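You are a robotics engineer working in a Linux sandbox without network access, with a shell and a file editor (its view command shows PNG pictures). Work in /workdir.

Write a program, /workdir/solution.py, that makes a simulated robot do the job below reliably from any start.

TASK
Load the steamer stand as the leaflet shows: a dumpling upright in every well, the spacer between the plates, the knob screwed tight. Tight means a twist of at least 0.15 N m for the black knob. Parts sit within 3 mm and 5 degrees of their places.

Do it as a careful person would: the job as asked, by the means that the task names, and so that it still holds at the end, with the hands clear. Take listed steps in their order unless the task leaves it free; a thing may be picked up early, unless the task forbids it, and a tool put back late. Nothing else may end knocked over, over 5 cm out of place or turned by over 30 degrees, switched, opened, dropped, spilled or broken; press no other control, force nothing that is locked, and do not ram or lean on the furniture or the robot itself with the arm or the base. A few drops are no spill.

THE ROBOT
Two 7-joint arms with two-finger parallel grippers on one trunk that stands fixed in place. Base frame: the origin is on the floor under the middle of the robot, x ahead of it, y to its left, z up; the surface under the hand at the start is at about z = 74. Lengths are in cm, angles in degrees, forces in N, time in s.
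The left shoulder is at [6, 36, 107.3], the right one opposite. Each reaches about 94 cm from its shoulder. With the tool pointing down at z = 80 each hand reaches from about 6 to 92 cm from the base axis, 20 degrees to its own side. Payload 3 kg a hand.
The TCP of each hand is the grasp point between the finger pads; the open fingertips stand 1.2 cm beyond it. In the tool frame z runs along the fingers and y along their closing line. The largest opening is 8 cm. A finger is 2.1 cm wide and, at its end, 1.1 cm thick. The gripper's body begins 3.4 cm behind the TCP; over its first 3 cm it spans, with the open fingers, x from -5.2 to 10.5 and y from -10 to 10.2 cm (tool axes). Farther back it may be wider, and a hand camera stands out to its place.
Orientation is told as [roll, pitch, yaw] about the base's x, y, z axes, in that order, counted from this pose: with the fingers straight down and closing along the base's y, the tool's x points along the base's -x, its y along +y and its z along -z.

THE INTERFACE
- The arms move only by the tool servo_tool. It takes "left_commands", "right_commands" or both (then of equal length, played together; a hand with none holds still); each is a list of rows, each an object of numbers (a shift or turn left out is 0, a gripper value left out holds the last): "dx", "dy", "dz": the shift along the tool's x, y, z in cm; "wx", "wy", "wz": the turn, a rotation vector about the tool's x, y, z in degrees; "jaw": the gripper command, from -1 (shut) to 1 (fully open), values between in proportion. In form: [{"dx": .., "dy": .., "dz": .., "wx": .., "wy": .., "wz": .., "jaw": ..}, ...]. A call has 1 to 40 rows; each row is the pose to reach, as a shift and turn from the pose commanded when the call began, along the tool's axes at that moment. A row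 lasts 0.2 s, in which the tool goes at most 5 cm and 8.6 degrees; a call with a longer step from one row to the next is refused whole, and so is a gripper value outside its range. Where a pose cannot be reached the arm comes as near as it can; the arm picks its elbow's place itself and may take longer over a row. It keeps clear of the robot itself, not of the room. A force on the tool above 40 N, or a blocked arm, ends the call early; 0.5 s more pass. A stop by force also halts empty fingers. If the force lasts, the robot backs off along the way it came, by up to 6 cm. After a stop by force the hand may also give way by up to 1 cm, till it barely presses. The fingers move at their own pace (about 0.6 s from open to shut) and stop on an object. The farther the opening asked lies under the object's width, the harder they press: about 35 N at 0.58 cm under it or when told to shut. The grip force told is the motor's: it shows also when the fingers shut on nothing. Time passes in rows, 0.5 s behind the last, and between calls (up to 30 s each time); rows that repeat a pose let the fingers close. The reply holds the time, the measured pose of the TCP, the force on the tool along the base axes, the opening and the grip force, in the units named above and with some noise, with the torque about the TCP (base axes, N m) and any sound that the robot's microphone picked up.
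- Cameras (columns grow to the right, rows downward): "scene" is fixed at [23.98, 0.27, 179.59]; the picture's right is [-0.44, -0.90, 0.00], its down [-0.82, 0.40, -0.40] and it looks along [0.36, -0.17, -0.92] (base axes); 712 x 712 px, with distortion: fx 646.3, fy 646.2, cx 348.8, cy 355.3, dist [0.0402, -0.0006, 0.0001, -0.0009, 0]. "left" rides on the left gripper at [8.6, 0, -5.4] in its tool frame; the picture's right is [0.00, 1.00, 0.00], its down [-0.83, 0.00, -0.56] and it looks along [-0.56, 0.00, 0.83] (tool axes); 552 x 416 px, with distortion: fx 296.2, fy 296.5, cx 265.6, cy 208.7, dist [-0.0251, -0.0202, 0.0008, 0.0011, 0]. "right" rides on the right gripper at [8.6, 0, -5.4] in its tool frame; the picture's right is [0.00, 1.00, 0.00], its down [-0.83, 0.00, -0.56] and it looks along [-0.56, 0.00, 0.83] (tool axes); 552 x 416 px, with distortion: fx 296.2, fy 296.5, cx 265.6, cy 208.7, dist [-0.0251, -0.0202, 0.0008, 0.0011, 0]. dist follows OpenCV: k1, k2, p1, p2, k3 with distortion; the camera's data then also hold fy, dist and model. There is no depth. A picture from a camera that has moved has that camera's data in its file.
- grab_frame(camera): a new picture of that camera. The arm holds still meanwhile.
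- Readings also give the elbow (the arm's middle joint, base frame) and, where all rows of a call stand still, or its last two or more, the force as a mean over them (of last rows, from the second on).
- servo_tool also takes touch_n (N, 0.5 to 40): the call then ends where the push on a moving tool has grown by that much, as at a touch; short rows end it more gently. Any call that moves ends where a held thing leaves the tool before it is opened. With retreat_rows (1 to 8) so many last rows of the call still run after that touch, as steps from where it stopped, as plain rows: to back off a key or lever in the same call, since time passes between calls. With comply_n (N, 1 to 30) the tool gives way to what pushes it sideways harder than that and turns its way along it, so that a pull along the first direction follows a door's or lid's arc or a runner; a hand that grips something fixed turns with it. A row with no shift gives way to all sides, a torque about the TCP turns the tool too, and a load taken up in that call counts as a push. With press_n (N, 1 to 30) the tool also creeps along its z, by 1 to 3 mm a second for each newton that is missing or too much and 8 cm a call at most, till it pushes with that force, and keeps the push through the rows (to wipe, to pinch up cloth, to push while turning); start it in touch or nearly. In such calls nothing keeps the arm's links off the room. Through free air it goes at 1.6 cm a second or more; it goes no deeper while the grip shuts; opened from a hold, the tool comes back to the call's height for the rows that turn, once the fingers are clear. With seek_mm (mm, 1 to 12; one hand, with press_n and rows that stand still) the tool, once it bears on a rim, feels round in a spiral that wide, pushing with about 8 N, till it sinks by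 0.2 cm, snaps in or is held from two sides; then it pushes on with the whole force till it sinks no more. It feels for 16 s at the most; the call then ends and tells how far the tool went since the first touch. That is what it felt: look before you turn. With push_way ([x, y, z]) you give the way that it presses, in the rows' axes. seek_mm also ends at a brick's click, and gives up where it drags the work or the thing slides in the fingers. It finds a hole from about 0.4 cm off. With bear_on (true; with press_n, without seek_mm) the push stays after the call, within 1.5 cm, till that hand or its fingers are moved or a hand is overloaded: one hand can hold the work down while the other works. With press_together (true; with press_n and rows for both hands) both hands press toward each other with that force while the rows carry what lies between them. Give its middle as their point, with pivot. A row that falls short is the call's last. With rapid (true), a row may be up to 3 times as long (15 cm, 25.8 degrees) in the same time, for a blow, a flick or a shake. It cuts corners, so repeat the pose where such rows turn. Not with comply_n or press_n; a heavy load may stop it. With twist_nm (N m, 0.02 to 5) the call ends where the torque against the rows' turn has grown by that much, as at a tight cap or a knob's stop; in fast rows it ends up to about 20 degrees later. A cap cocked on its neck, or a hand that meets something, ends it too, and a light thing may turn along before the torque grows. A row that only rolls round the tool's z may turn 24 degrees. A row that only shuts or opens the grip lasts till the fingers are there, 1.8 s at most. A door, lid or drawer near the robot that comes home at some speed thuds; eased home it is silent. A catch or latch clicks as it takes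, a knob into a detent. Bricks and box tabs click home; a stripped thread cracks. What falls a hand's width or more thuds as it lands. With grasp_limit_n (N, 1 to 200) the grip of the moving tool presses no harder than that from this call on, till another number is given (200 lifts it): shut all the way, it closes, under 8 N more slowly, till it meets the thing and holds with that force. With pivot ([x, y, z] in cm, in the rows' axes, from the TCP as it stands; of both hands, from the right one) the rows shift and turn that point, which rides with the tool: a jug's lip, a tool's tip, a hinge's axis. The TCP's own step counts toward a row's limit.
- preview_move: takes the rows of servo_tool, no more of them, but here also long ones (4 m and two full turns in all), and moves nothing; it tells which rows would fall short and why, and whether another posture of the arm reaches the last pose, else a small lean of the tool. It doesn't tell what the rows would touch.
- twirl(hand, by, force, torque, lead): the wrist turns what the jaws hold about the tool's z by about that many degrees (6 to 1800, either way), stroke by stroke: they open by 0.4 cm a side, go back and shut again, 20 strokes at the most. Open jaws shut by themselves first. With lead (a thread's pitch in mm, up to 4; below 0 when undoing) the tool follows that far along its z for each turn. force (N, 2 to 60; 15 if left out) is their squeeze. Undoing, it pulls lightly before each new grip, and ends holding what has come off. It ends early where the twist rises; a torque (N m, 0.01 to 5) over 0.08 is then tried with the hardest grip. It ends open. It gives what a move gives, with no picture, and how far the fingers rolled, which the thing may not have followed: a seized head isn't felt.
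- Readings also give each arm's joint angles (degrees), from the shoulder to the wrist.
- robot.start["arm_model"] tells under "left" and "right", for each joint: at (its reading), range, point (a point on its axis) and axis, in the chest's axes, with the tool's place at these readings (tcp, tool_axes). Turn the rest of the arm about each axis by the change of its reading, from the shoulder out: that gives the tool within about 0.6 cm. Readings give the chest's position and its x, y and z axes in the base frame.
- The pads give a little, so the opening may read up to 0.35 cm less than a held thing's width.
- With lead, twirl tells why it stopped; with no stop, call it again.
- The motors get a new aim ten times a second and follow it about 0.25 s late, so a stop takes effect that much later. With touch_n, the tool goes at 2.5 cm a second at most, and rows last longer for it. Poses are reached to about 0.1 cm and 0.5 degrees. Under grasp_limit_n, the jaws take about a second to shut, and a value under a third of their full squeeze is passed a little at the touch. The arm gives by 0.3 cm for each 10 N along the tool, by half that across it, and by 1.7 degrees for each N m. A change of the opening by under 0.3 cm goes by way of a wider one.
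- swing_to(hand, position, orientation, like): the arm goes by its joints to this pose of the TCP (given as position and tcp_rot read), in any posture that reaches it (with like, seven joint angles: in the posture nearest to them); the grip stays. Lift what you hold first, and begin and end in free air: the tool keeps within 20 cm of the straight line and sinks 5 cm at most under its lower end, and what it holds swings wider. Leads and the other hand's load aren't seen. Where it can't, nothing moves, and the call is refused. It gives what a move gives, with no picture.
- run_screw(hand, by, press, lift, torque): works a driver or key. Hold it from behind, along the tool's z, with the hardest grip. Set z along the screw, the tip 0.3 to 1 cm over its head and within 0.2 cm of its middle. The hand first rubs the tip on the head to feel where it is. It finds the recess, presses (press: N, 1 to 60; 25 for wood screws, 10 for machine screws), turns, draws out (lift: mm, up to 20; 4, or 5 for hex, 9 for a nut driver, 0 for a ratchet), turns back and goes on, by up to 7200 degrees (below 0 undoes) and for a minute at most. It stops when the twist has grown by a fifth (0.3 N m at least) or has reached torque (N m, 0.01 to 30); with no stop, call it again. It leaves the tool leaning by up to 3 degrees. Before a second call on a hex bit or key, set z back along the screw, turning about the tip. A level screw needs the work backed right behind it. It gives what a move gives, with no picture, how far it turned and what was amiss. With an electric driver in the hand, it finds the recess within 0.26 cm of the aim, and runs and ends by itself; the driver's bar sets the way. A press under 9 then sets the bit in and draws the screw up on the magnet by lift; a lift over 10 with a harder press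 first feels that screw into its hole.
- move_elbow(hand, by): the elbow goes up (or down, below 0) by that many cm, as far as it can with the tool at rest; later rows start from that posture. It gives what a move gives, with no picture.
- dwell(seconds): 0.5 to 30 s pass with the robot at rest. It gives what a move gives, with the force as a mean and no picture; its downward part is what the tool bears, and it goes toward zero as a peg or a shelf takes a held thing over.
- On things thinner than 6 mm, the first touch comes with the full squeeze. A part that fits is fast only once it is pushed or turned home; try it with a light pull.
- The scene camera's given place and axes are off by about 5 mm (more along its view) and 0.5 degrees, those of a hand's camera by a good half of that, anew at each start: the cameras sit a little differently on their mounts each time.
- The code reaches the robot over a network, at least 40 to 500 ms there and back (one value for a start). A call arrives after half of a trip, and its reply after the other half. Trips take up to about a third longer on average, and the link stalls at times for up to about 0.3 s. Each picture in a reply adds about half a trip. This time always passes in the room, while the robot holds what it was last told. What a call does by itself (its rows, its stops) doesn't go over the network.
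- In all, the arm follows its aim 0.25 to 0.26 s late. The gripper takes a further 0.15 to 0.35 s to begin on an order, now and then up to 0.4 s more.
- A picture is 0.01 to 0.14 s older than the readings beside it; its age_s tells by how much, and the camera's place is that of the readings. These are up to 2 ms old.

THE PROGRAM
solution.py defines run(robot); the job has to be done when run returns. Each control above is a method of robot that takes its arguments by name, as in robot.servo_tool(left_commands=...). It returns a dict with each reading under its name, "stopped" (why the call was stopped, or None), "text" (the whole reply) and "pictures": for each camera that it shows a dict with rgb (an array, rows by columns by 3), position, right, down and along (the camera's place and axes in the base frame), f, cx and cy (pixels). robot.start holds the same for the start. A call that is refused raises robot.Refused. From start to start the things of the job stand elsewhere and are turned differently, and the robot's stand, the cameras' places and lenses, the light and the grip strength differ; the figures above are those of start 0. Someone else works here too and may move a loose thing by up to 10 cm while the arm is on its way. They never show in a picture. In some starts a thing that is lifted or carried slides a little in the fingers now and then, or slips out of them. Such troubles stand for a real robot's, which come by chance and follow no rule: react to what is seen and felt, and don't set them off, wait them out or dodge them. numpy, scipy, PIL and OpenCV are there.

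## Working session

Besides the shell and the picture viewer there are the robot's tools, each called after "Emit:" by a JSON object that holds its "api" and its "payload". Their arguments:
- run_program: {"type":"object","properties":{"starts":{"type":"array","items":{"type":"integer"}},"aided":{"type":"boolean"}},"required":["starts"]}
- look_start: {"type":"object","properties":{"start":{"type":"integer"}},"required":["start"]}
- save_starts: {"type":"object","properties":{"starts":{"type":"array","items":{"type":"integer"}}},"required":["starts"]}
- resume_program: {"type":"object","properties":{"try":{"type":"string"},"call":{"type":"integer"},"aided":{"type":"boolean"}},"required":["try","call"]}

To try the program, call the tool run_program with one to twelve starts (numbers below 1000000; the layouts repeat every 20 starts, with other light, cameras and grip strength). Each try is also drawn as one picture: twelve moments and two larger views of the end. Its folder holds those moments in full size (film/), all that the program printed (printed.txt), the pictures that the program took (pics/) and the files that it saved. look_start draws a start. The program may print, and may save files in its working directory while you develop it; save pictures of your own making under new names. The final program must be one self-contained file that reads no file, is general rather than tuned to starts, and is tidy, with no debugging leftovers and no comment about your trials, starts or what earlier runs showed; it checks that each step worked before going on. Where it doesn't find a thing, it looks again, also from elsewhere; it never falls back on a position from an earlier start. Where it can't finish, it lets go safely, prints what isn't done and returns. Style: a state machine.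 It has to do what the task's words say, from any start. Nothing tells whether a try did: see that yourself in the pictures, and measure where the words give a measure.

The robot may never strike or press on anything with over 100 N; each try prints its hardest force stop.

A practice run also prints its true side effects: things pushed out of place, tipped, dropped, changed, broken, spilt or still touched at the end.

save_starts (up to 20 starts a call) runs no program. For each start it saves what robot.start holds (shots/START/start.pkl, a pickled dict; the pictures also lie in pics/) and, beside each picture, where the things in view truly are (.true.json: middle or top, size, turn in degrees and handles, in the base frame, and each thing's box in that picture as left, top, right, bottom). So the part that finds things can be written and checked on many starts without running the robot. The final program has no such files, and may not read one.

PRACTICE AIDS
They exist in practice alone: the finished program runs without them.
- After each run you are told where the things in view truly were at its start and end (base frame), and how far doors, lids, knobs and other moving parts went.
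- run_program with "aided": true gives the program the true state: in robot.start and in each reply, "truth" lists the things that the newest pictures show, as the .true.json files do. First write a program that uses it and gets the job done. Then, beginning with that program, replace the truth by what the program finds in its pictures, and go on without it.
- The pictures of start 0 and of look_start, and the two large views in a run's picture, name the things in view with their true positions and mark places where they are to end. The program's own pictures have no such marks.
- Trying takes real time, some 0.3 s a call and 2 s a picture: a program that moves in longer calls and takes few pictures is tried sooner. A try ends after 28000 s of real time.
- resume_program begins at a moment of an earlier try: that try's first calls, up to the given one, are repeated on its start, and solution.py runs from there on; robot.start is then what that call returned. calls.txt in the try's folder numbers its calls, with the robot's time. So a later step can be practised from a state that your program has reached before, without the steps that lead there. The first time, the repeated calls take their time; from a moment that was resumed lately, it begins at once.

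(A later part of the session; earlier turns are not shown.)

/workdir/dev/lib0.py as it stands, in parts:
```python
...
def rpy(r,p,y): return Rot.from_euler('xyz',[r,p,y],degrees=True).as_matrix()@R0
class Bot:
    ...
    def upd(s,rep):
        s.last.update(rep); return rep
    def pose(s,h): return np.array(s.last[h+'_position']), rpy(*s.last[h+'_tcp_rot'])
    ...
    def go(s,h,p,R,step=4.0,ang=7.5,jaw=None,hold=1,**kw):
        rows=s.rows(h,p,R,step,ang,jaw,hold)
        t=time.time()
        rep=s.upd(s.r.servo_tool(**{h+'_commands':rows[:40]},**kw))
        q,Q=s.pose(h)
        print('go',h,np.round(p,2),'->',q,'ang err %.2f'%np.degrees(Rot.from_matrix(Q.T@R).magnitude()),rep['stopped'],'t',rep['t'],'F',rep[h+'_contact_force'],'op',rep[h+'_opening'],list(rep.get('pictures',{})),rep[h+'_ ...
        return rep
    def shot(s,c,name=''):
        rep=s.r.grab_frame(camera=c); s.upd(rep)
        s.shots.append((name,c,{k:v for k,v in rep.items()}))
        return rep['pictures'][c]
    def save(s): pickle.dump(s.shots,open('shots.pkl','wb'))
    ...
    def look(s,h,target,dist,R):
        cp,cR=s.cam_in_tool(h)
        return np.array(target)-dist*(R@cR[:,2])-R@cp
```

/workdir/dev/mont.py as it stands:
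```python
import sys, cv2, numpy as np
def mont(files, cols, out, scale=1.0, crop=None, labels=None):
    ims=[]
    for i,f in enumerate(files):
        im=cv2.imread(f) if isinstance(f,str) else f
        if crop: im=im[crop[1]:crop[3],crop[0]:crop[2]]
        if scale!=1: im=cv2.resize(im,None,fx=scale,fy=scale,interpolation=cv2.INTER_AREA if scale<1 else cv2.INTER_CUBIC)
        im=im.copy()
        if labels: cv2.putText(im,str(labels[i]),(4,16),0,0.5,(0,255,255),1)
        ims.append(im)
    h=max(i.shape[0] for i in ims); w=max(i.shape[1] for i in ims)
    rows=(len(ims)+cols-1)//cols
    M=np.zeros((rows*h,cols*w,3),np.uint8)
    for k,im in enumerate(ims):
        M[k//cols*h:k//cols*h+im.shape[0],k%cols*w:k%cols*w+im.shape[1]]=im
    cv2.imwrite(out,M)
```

View /workdir/dev/a.png

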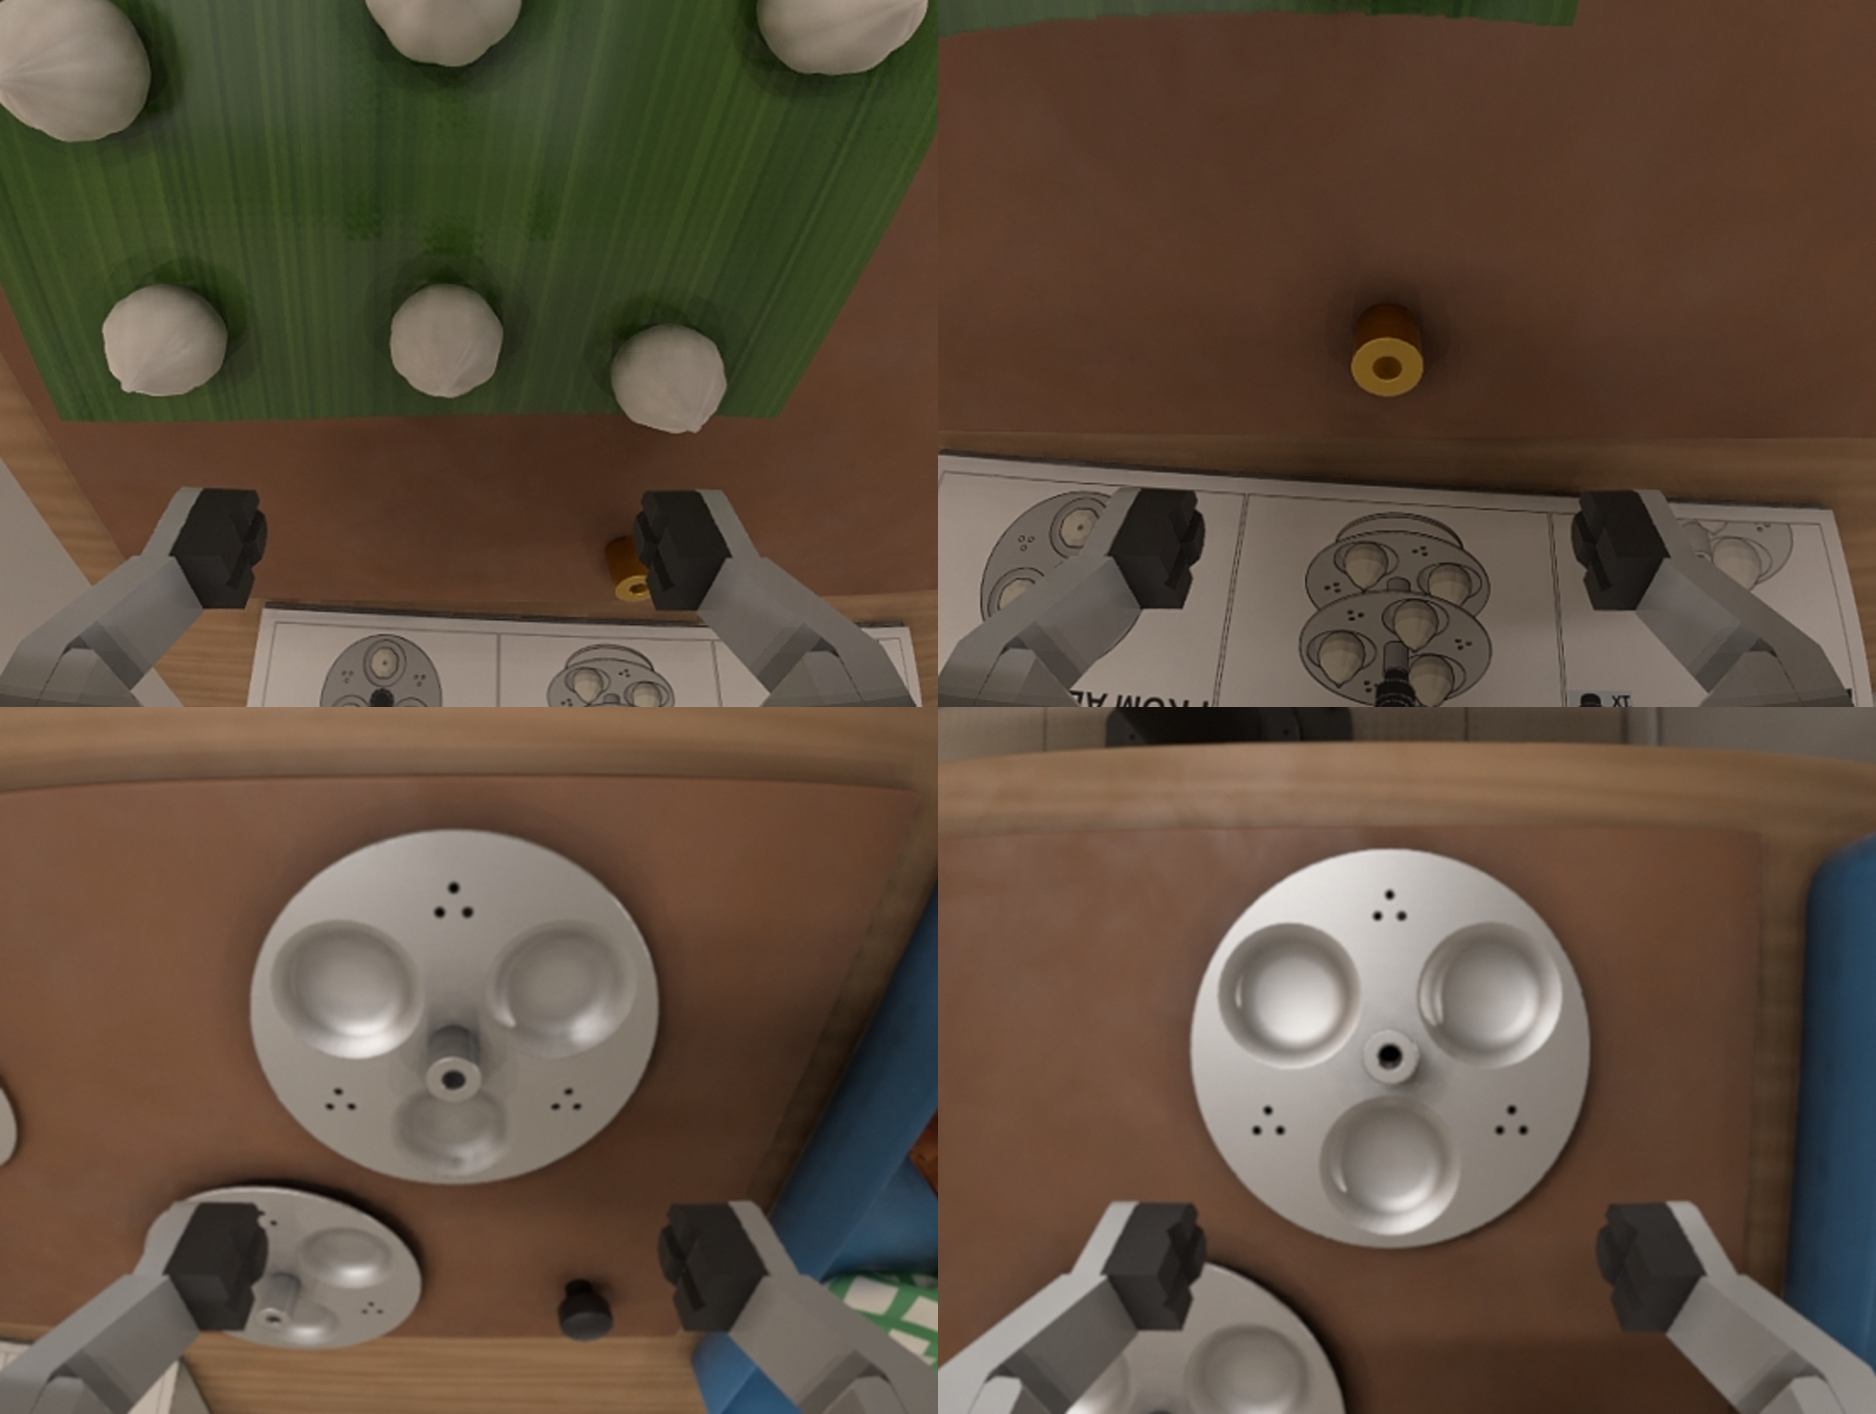

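View /workdir/dev/b.png

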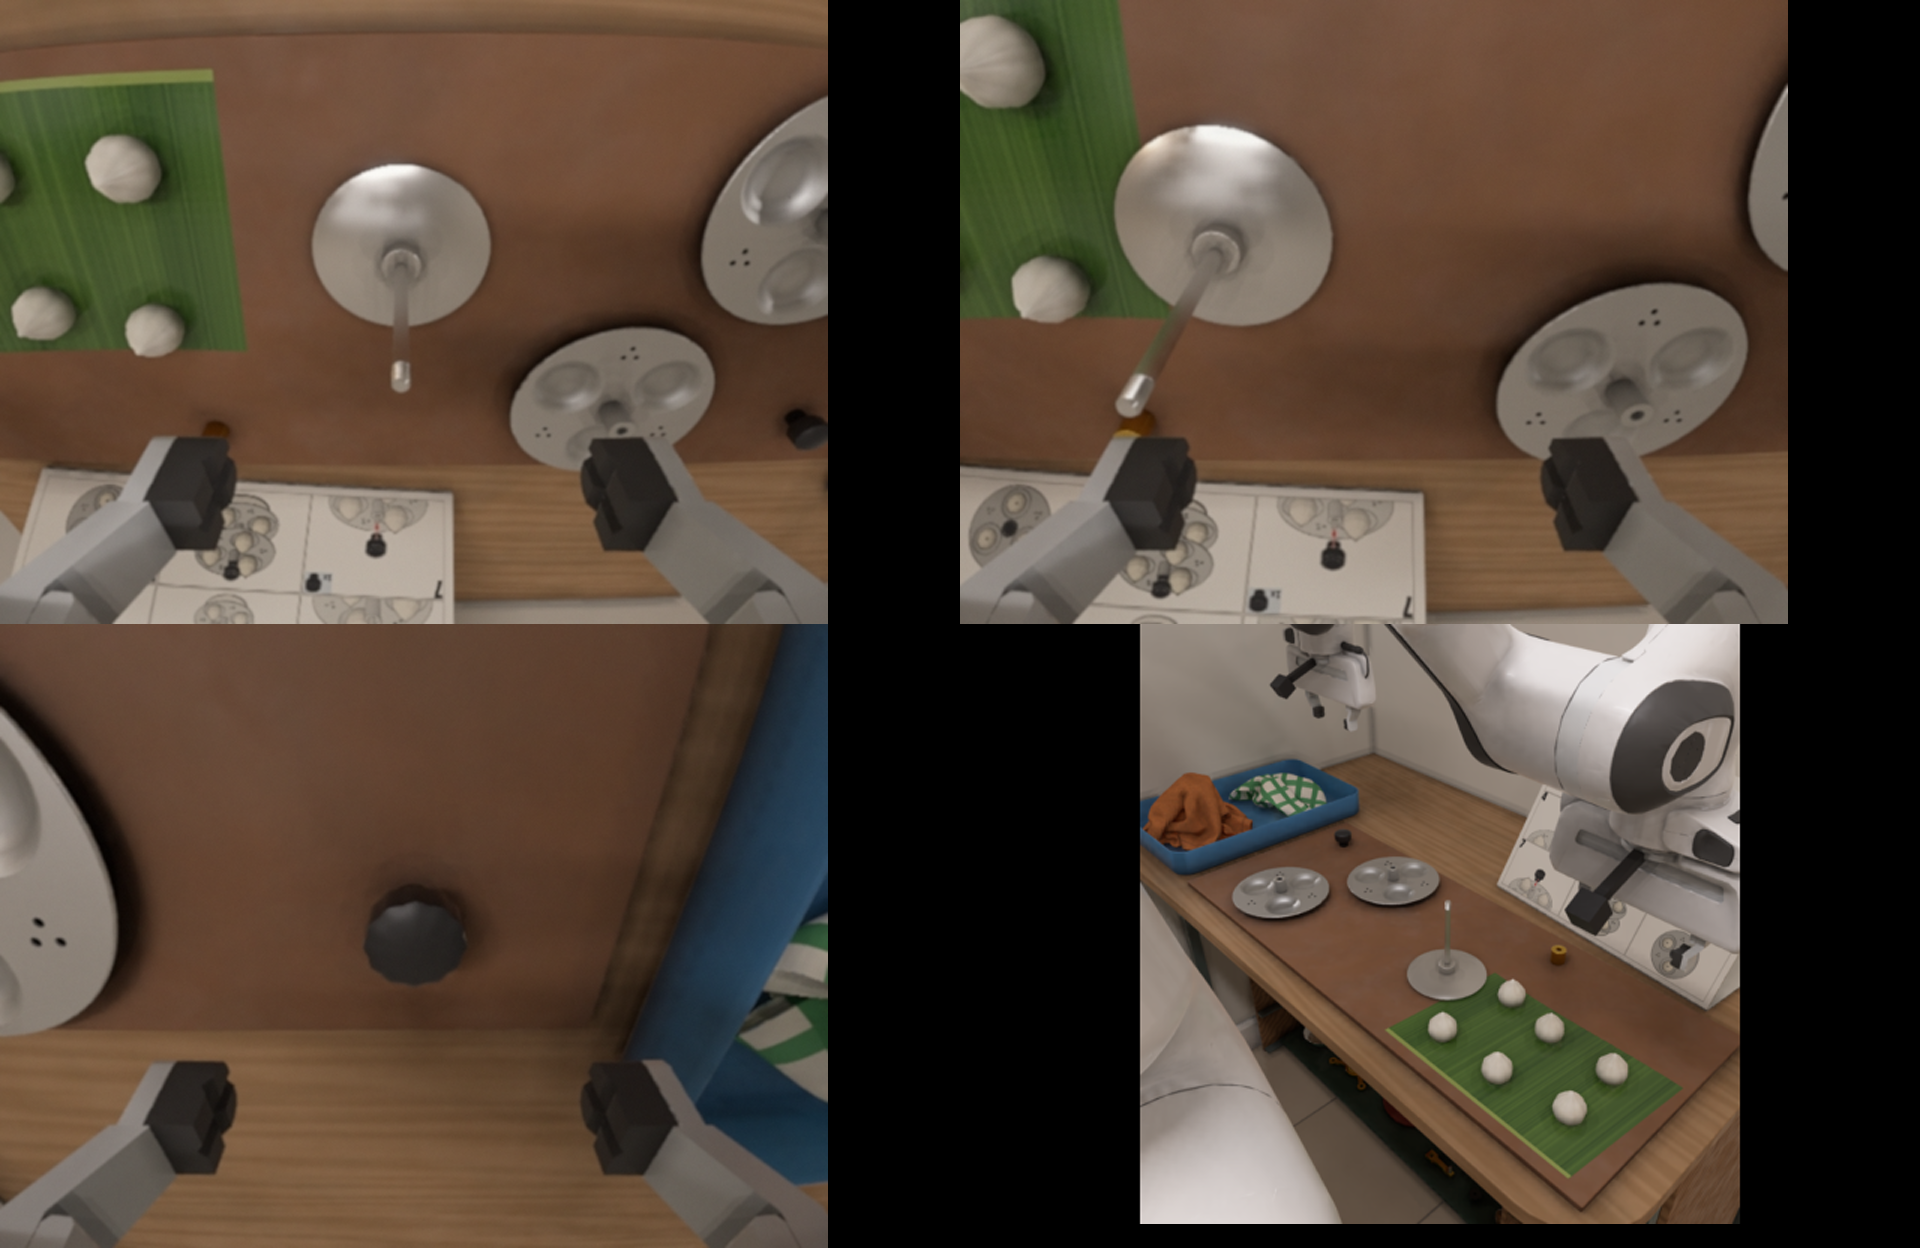

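```bash
cd /workdir/dev; python3 -c "
from mont import *
def c(i,b,s): 
    im=cv2.imread('../shots/%d/pics/000_scene.png'%i)[b[1]:b[3],b[0]:b[2]]
    return cv2.resize(im,None,fx=s,fy=s,interpolation=cv2.INTER_CUBIC)
mont([c(11,(220,20,420,250),3),c(12,(240,70,460,300),3),c(15,(90,0,320,230),3),c(3,(360,70,590,290),3),c(1,(460,90,712,350),2.6),c(10,(210,0,410,170),3)],3,'a.png')
"
python3 - <<'E'
import sys; sys.path.insert(0,'/workdir/dev')
from lib0 import *
S=pickle.load(open('/workdir/runs/003_start10/shots.pkl','rb'))
for n,c,r in S:
    p=r['pictures'][c]
    print(c,list(r.keys()) if n==0 else '', p['position'],p['along'],p['age_s'])
print(S[0][2].keys()); print(S[0][2]['text'])
E
```

```text
right  [ 57.97 -12.28 101.7 ] [ 0.8646 -0.0769 -0.4966] 0.092
right  [ 66.66 -13.03  88.62] [ 0.8646 -0.0773 -0.4966] 0.092
right  [ 65.88 -25.88  88.41] [ 0.8658 -0.0659 -0.496 ] 0.075
right  [ 70.49 -13.09  95.54] [ 0.862  -0.0755 -0.5013] 0.075
right  [ 69.71 -26.35  95.41] [ 0.8648 -0.0745 -0.4966] 0.093
right  [ 74.16 -13.02 103.18] [ 0.8673 -0.0766 -0.4918] 0.097
right  [ 73.61 -26.74 103.34] [ 0.8634 -0.073  -0.4992] 0.081
right  [67.21 -0.63 92.47] [ 0.8645 -0.0729 -0.4972] 0.089
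right  [71.54 -0.89 95.37] [ 0.8654 -0.0762 -0.4953] 0.093
right  [ 45.85 -23.3   90.14] [ 0.5627 -0.0053 -0.8266] 0.079
right  [ 59.4  -14.45  89.35] [ 0.563   0.0031 -0.8264] 0.086
left  [36.76 29.18 93.54] [ 5.621e-01  1.000e-04 -8.270e-01] 0.076
left  [46.68 29.18 96.82] [ 0.0706  0.0024 -0.9975] 0.065
left  [ 37.44   2.23 101.86] [ 0.5617 -0.0052 -0.8274] 0.084
left  [43.33  1.95 97.65] [ 5.665e-01  7.000e-04 -8.241e-01] 0.09
left  [58.47 36.69 89.22] [ 0.5606  0.0019 -0.8281] 0.07
dict_keys(['stopped', 'text', 'taken', 'truth', 'pictures'])
taken
```

View /workdir/dev/a.png

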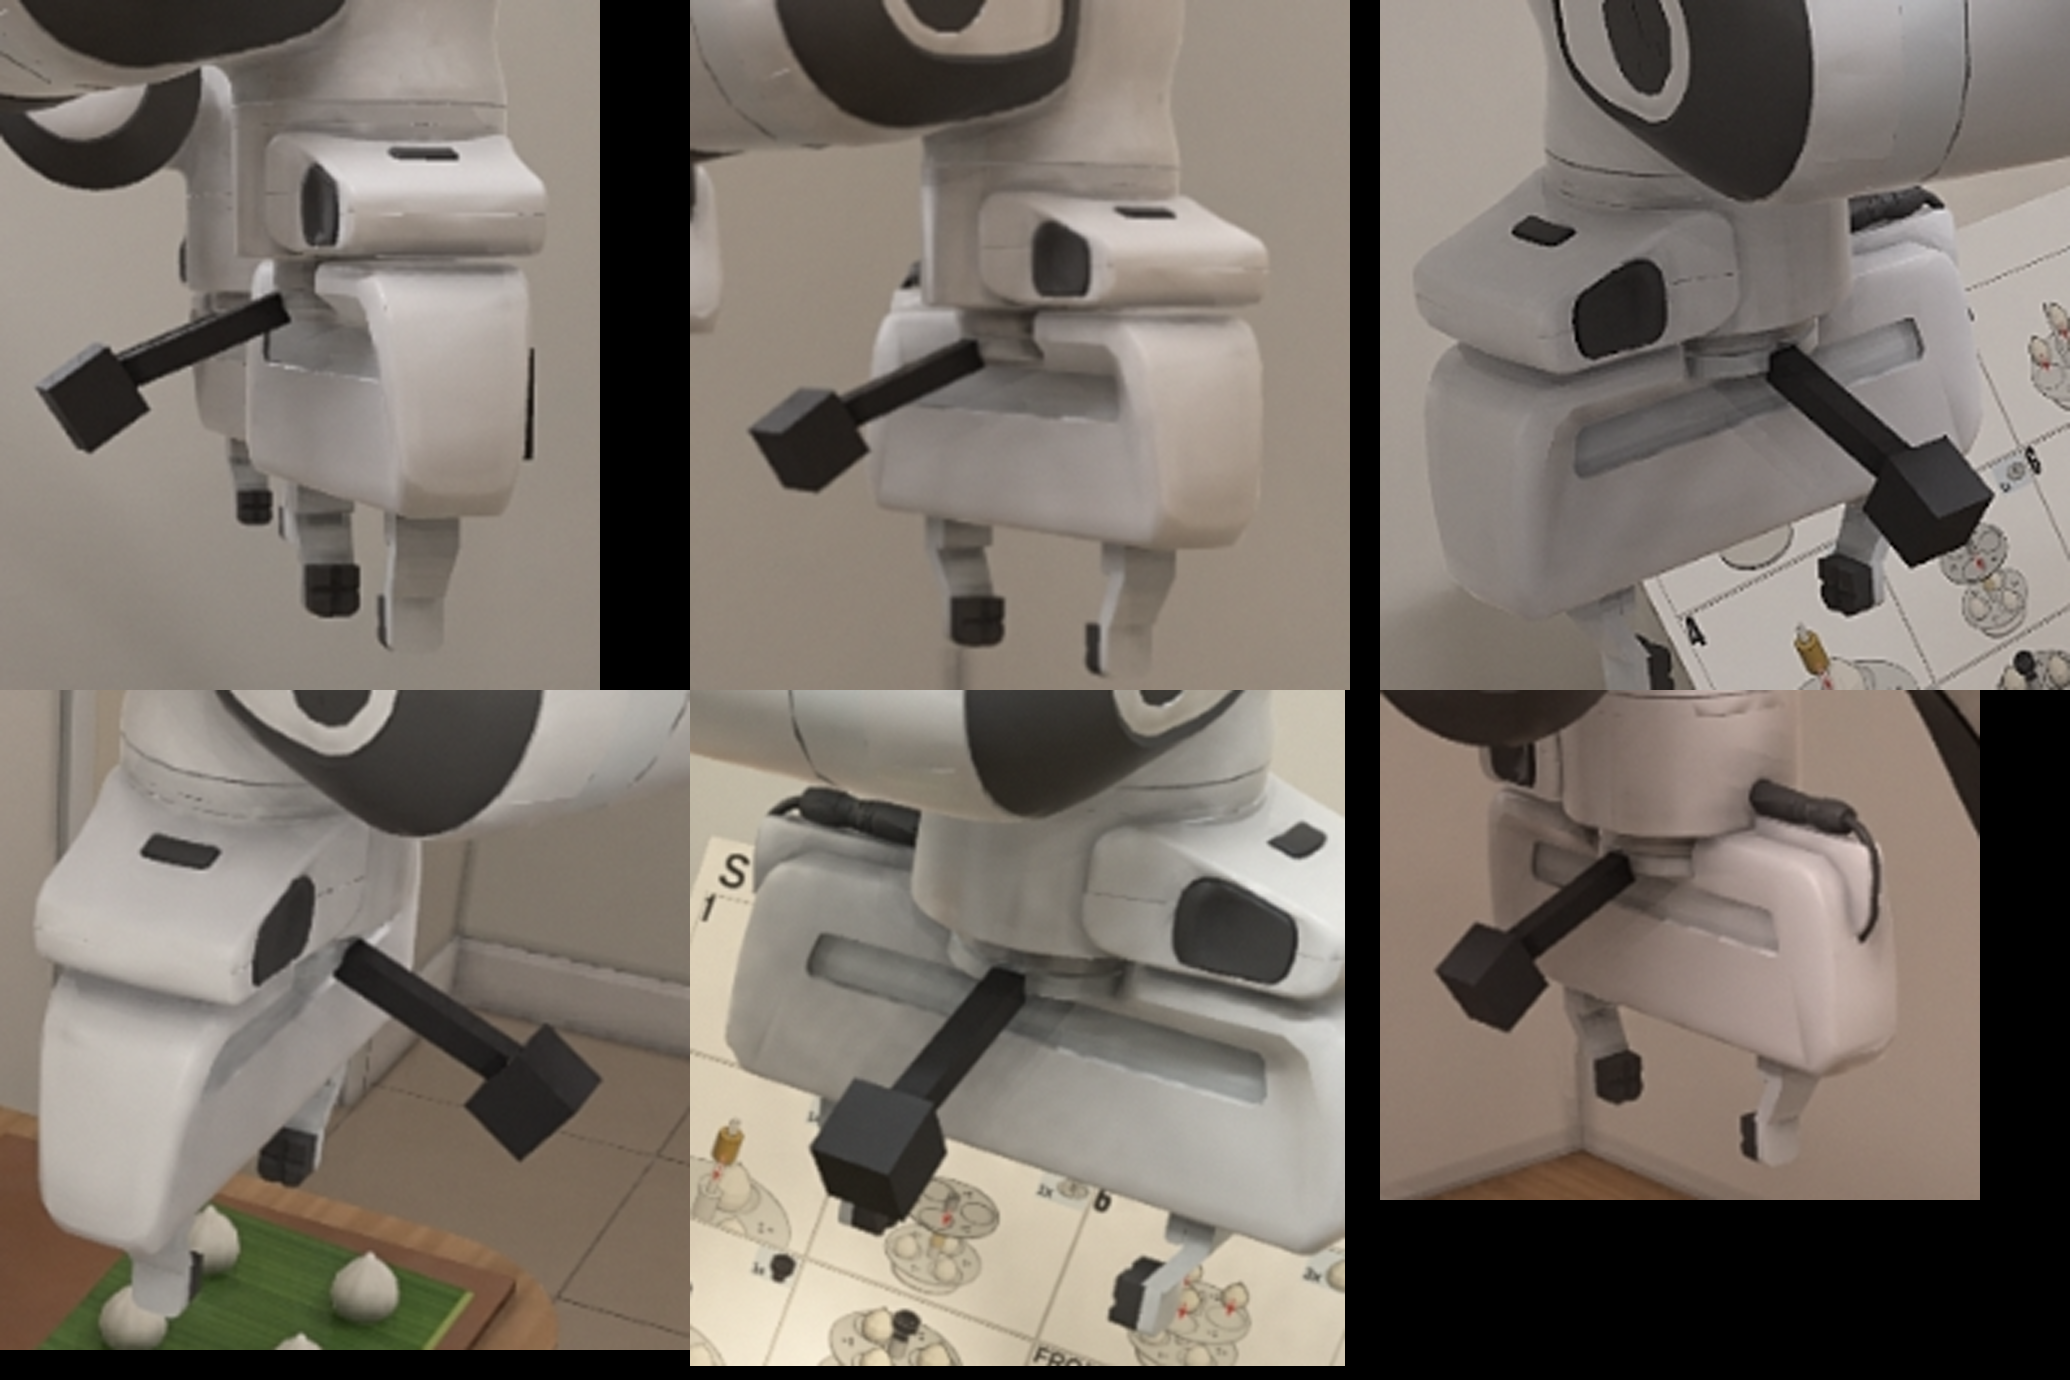

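```bash
cd /workdir; cat dev/lib0.py > solution.py; cat >> solution.py <<'E'
def run(robot):
    b=Bot(robot)
    def stand():
        b.shot('scene')
        return [t for t in b.last['truth'] if t['name']=='steamer stand'][0]
    def st2():
        return [t for t in b.last['truth'] if t['name']=='steamer stand'][0]
    b.go('right',[50,-45,105],rpy(0,0,0))
    s=stand(); print(s)
    c=np.array(s['centre'])
    R=rpy(0,0,0)
    b.go('left',[c[0],c[1],92],R)
    # small steps
    def show(tag):
        r=b.last; print(tag,r['t'],r['left_position'],r['left_tcp_rot'],r['left_contact_force'],r['stopped'])
    show('a')
    for i in range(3): b.upd(robot.dwell(seconds=0.5)); show('dwell')
    for k in ('dx','dy','dz'):
        for d in [0.05]*5+[-0.05]*5:
            b.upd(robot.servo_tool(left_commands=[{k:d}])); show(k+str(d))
    cam=b.shot('left'); p,Q=b.pose('left'); print('cam',Q.T@(cam['position']-p),Q.T@cam['along'])
    s=stand(); print(s)
    def probe(off,R,jaw=0.0,zmin=78.5):
        c=np.array(st2()['centre'])
        p=np.array([c[0]+off[0],c[1]+off[1],91.])
        b.go('left',p,R,jaw=jaw); b.go('left',p,R)
        p0,_=b.pose('left')
        b.go('left',[p[0],p[1],zmin],R,step=0.5,touch_n=2.5,hold=0)
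        p1,Q=b.pose('left'); t=st2()
        print('PROBE off',off,'tip in tool',(Q.T@(np.array([c[0],c[1],87.8])-p1)).round(2),'depth',round(87.8-p1[2],2),b.last['stopped'],t['centre'],t['tilt'])
        b.go('left',[p1[0],p1[1],91],R)
    for ox in (0,2,2.6,3.2,4.6,7,-2,-2.6,-3.2,-4.0,-4.6):
        probe((ox,0),R)
    for tilt in (35,40,45,50,55):
        R=rpy(0,tilt,90)
        c=np.array(st2()['centre'])
        b.go('left',[c[0],c[1],96],R)
        probe((0,0),R,zmin=79)
    cam=b.shot('left'); p,Q=b.pose('left'); print('cam',Q.T@(cam['position']-p),Q.T@cam['along'])
    b.save()
E
```

```text
(no output)
```

Emit:
{"api": "run_program", "payload": {"starts": [3], "aided": true}}

```text
start 3: the program ran to its end; ended at 202 s after 108 calls; force stops 0; side effects: none; picture: runs/004_start3/film.png
truly, at the start (base frame, cm): steamer stand middle [56.0, -3.0, 81.4], turned -90.0 degrees; steamer plate middle [69.5, 14.0, 76.8], turned -90.0 degrees; rice dumpling middle [50.0, -19.0, 76.9], turned -90.0 degrees; rice dumpling middle [50.0, -28.5, 76.9], turned -53.0 degrees; rice dumpling middle [50.0, -38.0, 76.9], turned -16.0 degrees; steamer plate middle [53.0, 24.0, 76.8], turned -90.0 degrees; rice dumpling middle [60.0, -19.0, 76.9], turned -90.0 degrees; rice dumpling middle [60.0, -28.5, 76.9], turned -53.0 degrees; rice dumpling middle [60.0, -38.0, 76.9], turned -16.0 degrees; brass spacer middle [72.0, -19.0, 76.1], turned -90.0 degrees; black knob middle [72.0, 32.0, 76.4], turned -90.0 degrees; brown board middle [61.0, -3.0, 74.5], turned -90.0 degrees
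truly, at the end (base frame, cm): steamer stand middle [56.0, -3.0, 81.4], turned -90.0 degrees; steamer plate middle [69.5, 14.0, 76.8], turned -90.0 degrees; rice dumpling middle [50.0, -19.0, 76.9], turned -90.0 degrees; rice dumpling middle [50.0, -28.5, 76.9], turned -53.0 degrees; rice dumpling middle [50.0, -38.0, 76.9], turned -16.0 degrees; steamer plate middle [53.0, 24.0, 76.8], turned -90.0 degrees; rice dumpling middle [60.0, -19.0, 76.9], turned -90.0 degrees; rice dumpling middle [60.0, -28.5, 76.9], turned -53.0 degrees; rice dumpling middle [60.0, -38.0, 76.9], turned -16.0 degrees; brass spacer middle [72.0, -19.0, 76.1], turned -90.0 degrees; black knob middle [72.0, 32.0, 76.4], turned -90.0 degrees; brown board middle [61.0, -3.0, 74.5], turned -90.0 degrees; steamer stand leaflet middle [92.3, -23.2, 87.3], turned -97.0 degrees
3, -0.3] op 3.99 [] [-11.8, 32.0, 48.9, 121.0, 49.5, 20.2, 73.0]
go left [56. -3. 79.] -> [55.86 -3.   83.31] ang err 0.28 stopped in row 18 (left hand): the force on the tool changed by as much as was asked; the commanded pose now lies on the row's line, as far along as the tool got t 175.4 F [-0.7, 0.6, -0.4] op 3.99 [] [-9.9, 43.8, 47.4, 118.6, 50.4, 13.0, 64.9]
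PROBE off (0, 0) tip in tool [ 3.18 -0.15 -3.17] depth 4.49 stopped in row 18 (left hand): the force on the tool changed by as much as was asked; the commanded pose now lies on the row's line, as far along as the tool got [56.0, -3.0, 81.4] 0
go left [55.86 -3.   91.  ] -> [55.89 -3.03 91.06] ang err 0.26 None t 177.1 F [0.2, 0.1, 0.2] op 3.99 [] [-11.2, 31.5, 48.2, 121.0, 50.3, 20.9, 72.2]
go left [56. -3. 96.] -> [56.09 -2.97 96.02] ang err 0.43 None t 178.6 F [-0.3, -1.0, -0.5] op 3.99 [] [-17.4, 27.0, 53.4, 121.3, 55.9, 26.5, 70.0]
go left [56. -3. 91.] -> [55.92 -2.96 90.99] ang err 0.14 None t 180.2 F [0.0, 0.1, 0.7] op 3.99 [] [-15.4, 34.2, 52.2, 121.0, 57.2, 20.8, 63.9]
go left [56. -3. 91.] -> [56.07 -3.   90.99] ang err 0.14 None t 181.5 F [0.2, -0.3, 0.3] op 3.99 [] [-15.2, 34.3, 51.9, 120.7, 57.0, 20.9, 64.2]
go left [56. -3. 79.] -> [56.   -3.08 79.05] ang err 0.14 None t 187.4 F [-0.5, 0.4, -0.6] op 3.99 [] [-12.6, 53.7, 49.7, 115.1, 56.0, 11.1, 52.2]
PROBE off (0, 0) tip in tool [ 6.64 -0.01 -5.7 ] depth 8.75 None [56.0, -3.0, 81.4] 0
go left [56.   -3.08 91.  ] -> [56.12 -2.97 91.03] ang err 0.30 None t 189.1 F [-0.1, -0.7, -0.2] op 3.99 [] [-15.5, 34.4, 52.0, 120.6, 56.1, 21.3, 64.6]
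go left [56. -3. 96.] -> [55.88 -3.07 95.95] ang err 0.13 None t 190.6 F [0.2, 0.7, -0.5] op 3.99 [] [-23.1, 31.1, 59.4, 122.0, 60.3, 24.9, 63.0]
go left [56. -3. 91.] -> [55.98 -3.   90.97] ang err 0.30 None t 192.1 F [0.7, 0.3, 1.0] op 3.99 [] [-20.6, 38.6, 57.2, 120.9, 61.4, 20.3, 56.9]
go left [56. -3. 91.] -> [55.97 -2.99 91.08] ang err 0.25 None t 193.5 F [0.1, -0.2, 0.7] op 3.99 [] [-20.5, 38.3, 56.9, 120.8, 60.8, 21.0, 57.3]
go left [56. -3. 79.] -> [56.02 -3.04 78.95] ang err 0.28 None t 199.4 F [0.4, 0.0, 1.2] op 3.99 [] [-16.0, 57.0, 52.2, 114.3, 61.9, 13.2, 43.3]
PROBE off (0, 0) tip in tool [ 7.24  0.01 -5.08] depth 8.85 None [56.0, -3.0, 81.4] 0
go left [56.02 -3.04 91.  ] -> [56.02 -3.02 91.  ] ang err 0.00 None t 201.5 F [0.1, 0.2, -0.3] op 3.99 [] [-19.6, 37.8, 56.0, 120.6, 61.9, 21.3, 56.7]
cam [ 8.60937299 -0.01       -5.41796057] [-5.61050386e-01  1.00000000e-04  8.27813696e-01]
```

```bash
cd /workdir/runs/004_start3; grep -v "^go" printed.txt | cut -c1-130; grep -A1 "^go.* 7[89]\.[05 ]" printed.txt | grep "^go" | sed 's/stopped in row.*got//' | cut -c1-120
```

```text
{'name': 'steamer stand', 'centre': [56.0, -3.0, 81.4], 'size': [11.6, 11.6, 12.8], 'yaw': -90.0, 'tilt': 0, 'foot_top_z': [75.0, 
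a 4.7 [56.0, -2.97, 92.08] [0.0, 0.1, 0.0] [0.1, -0.8, 0.8] None
dwell 6.2 [55.98, -2.98, 92.08] [0.0, 0.0, 0.0] [0.3, 0.5, -0.1] None
dwell 7.6 [55.98, -2.98, 92.08] [0.0, 0.0, 0.0] [0.7, 0.6, -0.6] None
dwell 9.0 [55.98, -2.98, 92.08] [0.0, 0.0, 0.0] [0.3, 0.8, 0.5] None
dx0.05 10.2 [55.98, -2.98, 92.08] [0.0, 0.0, 0.0] [0.1, 0.4, 0.4] None
dx0.05 11.3 [55.9, -3.06, 92.06] [0.0, 0.0, 0.0] [0.3, -0.2, -0.2] None
dx0.05 12.7 [55.9, -3.05, 92.06] [0.0, 0.0, 0.0] [0.1, 0.2, 0.2] None
dx0.05 13.8 [55.79, -3.04, 92.0] [0.0, 0.0, 0.0] [0.7, -0.4, 0.2] None
dx0.05 15.0 [55.78, -3.05, 91.99] [0.0, 0.0, 0.0] [0.1, 0.0, -0.2] None
dx-0.05 16.2 [55.78, -3.05, 91.99] [0.0, 0.0, 0.0] [-1.1, 0.7, -0.9] None
dx-0.05 17.4 [55.78, -3.05, 91.99] [0.0, 0.0, 0.0] [-0.1, -0.4, -0.6] None
dx-0.05 18.6 [55.89, -2.98, 92.0] [0.0, 0.0, 0.0] [0.4, 0.3, -1.4] None
dx-0.05 19.7 [55.88, -2.98, 92.0] [0.0, 0.0, 0.0] [0.3, 0.9, -0.8] None
dx-0.05 20.8 [56.04, -3.02, 92.0] [0.0, 0.0, 0.0] [0.1, 0.4, -0.4] None
dy0.05 21.9 [56.04, -3.02, 92.02] [0.0, 0.0, 0.0] [0.4, 0.9, 0.3] None
dy0.05 23.1 [55.96, -2.92, 92.0] [0.0, 0.0, 0.0] [-0.6, -0.4, 0.0] None
dy0.05 24.3 [56.01, -2.91, 92.01] [0.0, 0.0, 0.0] [0.3, 0.6, 0.1] None
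dy0.05 25.4 [56.01, -2.84, 92.0] [0.0, 0.0, 0.0] [0.7, -0.1, 0.2] None
dy0.05 26.6 [55.95, -2.73, 91.99] [0.0, 0.0, 0.0] [0.3, 0.0, -0.3] None
dy-0.05 27.8 [56.0, -2.85, 91.99] [0.0, 0.0, 0.0] [0.0, -0.2, 0.6] None
dy-0.05 28.9 [55.99, -2.86, 91.98] [0.0, 0.0, 0.0] [-0.3, 0.6, -0.1] None
dy-0.05 30.0 [56.08, -2.94, 91.98] [0.0, 0.0, 0.0] [-0.4, 0.3, 0.0] None
dy-0.05 31.2 [55.96, -2.97, 91.98] [0.0, 0.0, 0.0] [0.9, 0.0, 0.4] None
dy-0.05 32.4 [55.97, -2.96, 91.98] [0.0, 0.0, 0.0] [-0.3, 1.0, -0.4] None
dz0.05 33.6 [55.97, -2.97, 91.98] [0.0, 0.0, 0.0] [0.0, 0.2, -0.8] None
dz0.05 34.7 [55.97, -2.98, 91.89] [0.0, 0.0, 0.0] [0.1, 0.4, 0.4] None
dz0.05 35.9 [55.97, -2.98, 91.9] [0.0, 0.0, 0.0] [-0.4, 0.3, 0.6] None
dz0.05 37.0 [55.97, -2.98, 91.77] [0.0, 0.0, 0.0] [-0.8, -0.2, 0.1] None
dz0.05 38.1 [55.97, -2.98, 91.79] [0.0, 0.0, 0.0] [-0.7, -0.5, 0.6] None
dz-0.05 39.2 [55.97, -2.98, 91.78] [0.0, 0.0, 0.0] [0.3, -0.5, -1.0] None
dz-0.05 40.4 [55.97, -2.98, 91.78] [0.0, 0.0, 0.0] [-0.6, -0.1, 0.4] None
dz-0.05 41.5 [55.96, -2.99, 91.9] [0.0, 0.0, 0.0] [-0.1, 1.0, -0.4] None
dz-0.05 42.7 [55.95, -2.99, 91.89] [0.0, 0.0, 0.0] [0.8, -0.2, 0.6] None
dz-0.05 43.8 [55.98, -2.99, 92.01] [0.0, 0.0, 0.0] [0.8, -1.2, -0.1] None
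cam [ 8.63  0.   -5.42] [-5.626e-01 -3.000e-04  8.268e-01]
{'name': 'steamer stand', 'centre': [56.0, -3.0, 81.4], 'size': [11.6, 11.6, 12.8], 'yaw': -90.0, 'tilt': 0, 'foot_top_z': [75.0, 
PROBE off (0, 0) tip in tool [ 0.09  0.02 -3.36] depth 3.36 stopped in row 15 (left hand): the force on the tool changed by as muc
PROBE off (2, 0) tip in tool [ 1.95 -0.01 -3.37] depth 3.37 stopped in row 16 (left hand): the force on the tool changed by as muc
PROBE off (2.6, 0) tip in tool [ 2.65 -0.07 -3.37] depth 3.37 stopped in row 15 (left hand): the force on the tool changed by as m
PROBE off (3.2, 0) tip in tool [ 3.22  0.05 -3.37] depth 3.38 stopped in row 15 (left hand): the force on the tool changed by as m
PROBE off (4.6, 0) tip in tool [ 4.63  0.14 -7.39] depth 7.4 stopped in row 24 (left hand): the force on the tool changed by as mu
PROBE off (7, 0) tip in tool [ 7.04  0.07 -7.08] depth 7.1 stopped in row 23 (left hand): the force on the tool changed by as much
PROBE off (-2, 0) tip in tool [-1.96  0.02 -3.37] depth 3.37 stopped in row 15 (left hand): the force on the tool changed by as mu
PROBE off (-2.6, 0) tip in tool [-2.65  0.05 -3.38] depth 3.39 stopped in row 16 (left hand): the force on the tool changed by as 
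PROBE off (-3.2, 0) tip in tool [-3.22  0.06 -3.36] depth 3.38 stopped in row 16 (left hand): the force on the tool changed by as 
PROBE off (-4.0, 0) tip in tool [-4.08  0.15 -4.5 ] depth 4.49 stopped in row 17 (left hand): the force on the tool changed by as 
PROBE off (-4.6, 0) tip in tool [-4.57 -0.04 -4.46] depth 4.48 stopped in row 17 (left hand): the force on the tool changed by as 
PROBE off (0, 0) tip in tool [ 2.3  -0.01 -3.22] depth 3.96 stopped in row 17 (left hand): the force on the tool changed by as muc
PROBE off (0, 0) tip in tool [ 2.84 -0.05 -3.19] depth 4.27 stopped in row 17 (left hand): the force on the tool changed by as muc
PROBE off (0, 0) tip in tool [ 3.18 -0.15 -3.17] depth 4.49 stopped in row 18 (left hand): the force on the tool changed by as muc
PROBE off (0, 0) tip in tool [ 6.64 -0.01 -5.7 ] depth 8.75 None [56.0, -3.0, 81.4] 0
PROBE off (0, 0) tip in tool [ 7.24  0.01 -5.08] depth 8.85 None [56.0, -3.0, 81.4] 0
cam [ 8.60937299 -0.01       -5.41796057] [-5.61050386e-01  1.00000000e-04  8.27813696e-01]
go left [56.  -3.  78.5] -> [56.09 -3.02 84.44] ang err 0.00  t 52.6 F [-0.7, -0.6, -0.1] op 3.99 [] [4.2, 39.5, 36.5, 1
go left [58.  -3.  78.5] -> [57.95 -2.99 84.43] ang err 0.00  t 61.1 F [0.4, -0.7, -0.3] op 3.99 [] [4.7, 41.3, 35.6, 10
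go left [58.6 -3.  78.5] -> [58.65 -2.93 84.43] ang err 0.00  t 69.4 F [0.5, 0.7, 0.9] op 3.99 [] [4.6, 42.1, 35.6, 101.
go left [59.2 -3.  78.5] -> [59.21 -3.05 84.42] ang err 0.10  t 77.6 F [0.7, -0.3, -0.3] op 3.99 [] [5.0, 42.8, 35.3, 10
go left [60.6 -3.  78.5] -> [60.62 -3.14 80.4 ] ang err 0.10  t 87.8 F [-0.5, -0.3, 0.4] op 3.99 [] [7.5, 48.4, 32.1, 96
go left [63.  -3.  78.5] -> [63.02 -3.07 80.7 ] ang err 0.20  t 98.0 F [-0.4, 0.0, 0.9] op 3.99 [] [8.5, 50.5, 31.0, 90.
go left [54.  -3.  78.5] -> [54.03 -3.03 84.43] ang err 0.32  t 106.9 F [0.8, 0.0, -0.7] op 3.99 [] [6.5, 36.1, 34.1, 11
go left [53.4 -3.  78.5] -> [53.37 -3.07 84.41] ang err 0.37  t 115.3 F [1.4, -0.4, -0.1] op 3.99 [] [7.7, 35.0, 33.0, 1
go left [52.8 -3.  78.5] -> [52.8  -3.05 84.42] ang err 0.37  t 123.8 F [-0.8, -0.6, 0.4] op 3.99 [] [8.6, 34.0, 32.2, 1
go left [52.  -3.  78.5] -> [51.91 -3.14 83.31] ang err 0.33  t 132.7 F [-0.5, 0.1, 1.1] op 3.99 [] [10.2, 34.2, 30.7, 1
go left [51.4 -3.  78.5] -> [51.45 -2.99 83.32] ang err 0.35  t 141.4 F [0.1, 0.3, 0.6] op 3.99 [] [11.3, 33.1, 29.5, 11
go left [56. -3. 79.] -> [56.   -3.08 79.05] ang err 0.14 None t 187.4 F [-0.5, 0.4, -0.6] op 3.99 [] [-12.6, 53.7, 49.7
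```

```bash
cd /workdir; cat dev/lib0.py > solution.py; cat >> solution.py <<'E'
def run(robot):
    b=Bot(robot)
    b.go('right',[50,-30,100],rpy(0,0,0))
    R=rpy(0,0,0)
    def probe(h,tag,xy,z0,zmin,R=R):
        p=np.array([xy[0],xy[1],z0])
        b.go(h,p,R,jaw=-1); b.go(h,p,R)
        b.go(h,[p[0],p[1],zmin],R,step=0.3,touch_n=2.5,hold=0)
        p1,Q=b.pose(h)
        print('PROBE',tag,p1,'surface',round(p1[2]-1.2,2),b.last['stopped'] is not None)
        b.go(h,[p1[0],p1[1],z0],R)
    b.go('left',[53,24,92],R,jaw=-1)
    probe('left','hubtop',(53,24),82,75)
    probe('left','disc',(47.5,24),82,75)
    probe('left','well',(57.6,24),82,75)
    probe('left','board',(50,12),82,75)
    b.go('left',[50,12,95],R,jaw=1)
    # calibration views of near plate
    for r,d in (((0,0,0),20),((0,30,0),20),((0,30,80),20),((0,0,80),20),((0,0,-90),20),((0,30,-90),22),((0,0,-170),20),((0,30,-170),28),((0,0,-90),30),((0,52,60),20)):
        Q=rpy(*r); b.go('left',b.look('left',[53,24,76.5],d,Q),Q); b.shot('left','plate')
    b.go('left',[50,24,100],R)
    for r,d in (((0,0,0),24),((0,30,0),26),((0,0,70),24),((0,30,70),20),((0,-20,0),22),((0,-30,0),22),((0,0,-90),24)):
        Q=rpy(*r); p=b.look('left',[56,-3,82],d,Q); p[2]=max(p[2],92); b.go('left',p,Q); b.shot('left','stand')
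    b.go('left',[55,20,100],R)
    for r,d in (((0,0,0),14),((0,30,0),16),((0,-25,0),14),((0,-35,0),14)):
        Q=rpy(*r); p=b.look('left',[72,32,76.5],d,Q); p[2]=max(p[2],86); b.go('left',p,Q); b.shot('left','knob')
    b.go('left',[55,30,100],R)
    for r,d in (((0,0,0),14),((0,30,0),16),((0,-25,0),14),((0,0,90),16),((0,0,170),16)):
        Q=rpy(*r); p=b.look('right',[60,-28.5,76.5],d,Q); p[2]=max(p[2],84); b.go('right',p,Q); b.shot('right','dumpling')
    b.go('right',[60,-25,95],rpy(0,0,90)); b.go('right',[60,-25,95],R)
    for r,d in (((0,0,0),14),((0,30,0),18),((0,-25,0),14)):
        Q=rpy(*r); p=b.look('right',[72,-19,76.5],d,Q); p[2]=max(p[2],84); b.go('right',p,Q); b.shot('right','spacer')
    b.go('right',[55,-25,95],R)
    # low side view from beyond the front edge of the table
    Q=rpy(0,-45,0); b.go('right',[50,-28.5,100],Q); b.go('right',[48,-28.5,85],Q); b.shot('right','side')
    b.go('right',[50,-28.5,100],Q); b.go('right',[50,-35,100],R)
    b.go('left',[50,8,100],Q); b.go('left',[50,5,86],Q); b.shot('left','side')
    b.go('left',[50,24,86],Q); b.shot('left','side')
    b.go('left',[50,24,100],Q)
    b.save()
E
```

```text
(no output)
```

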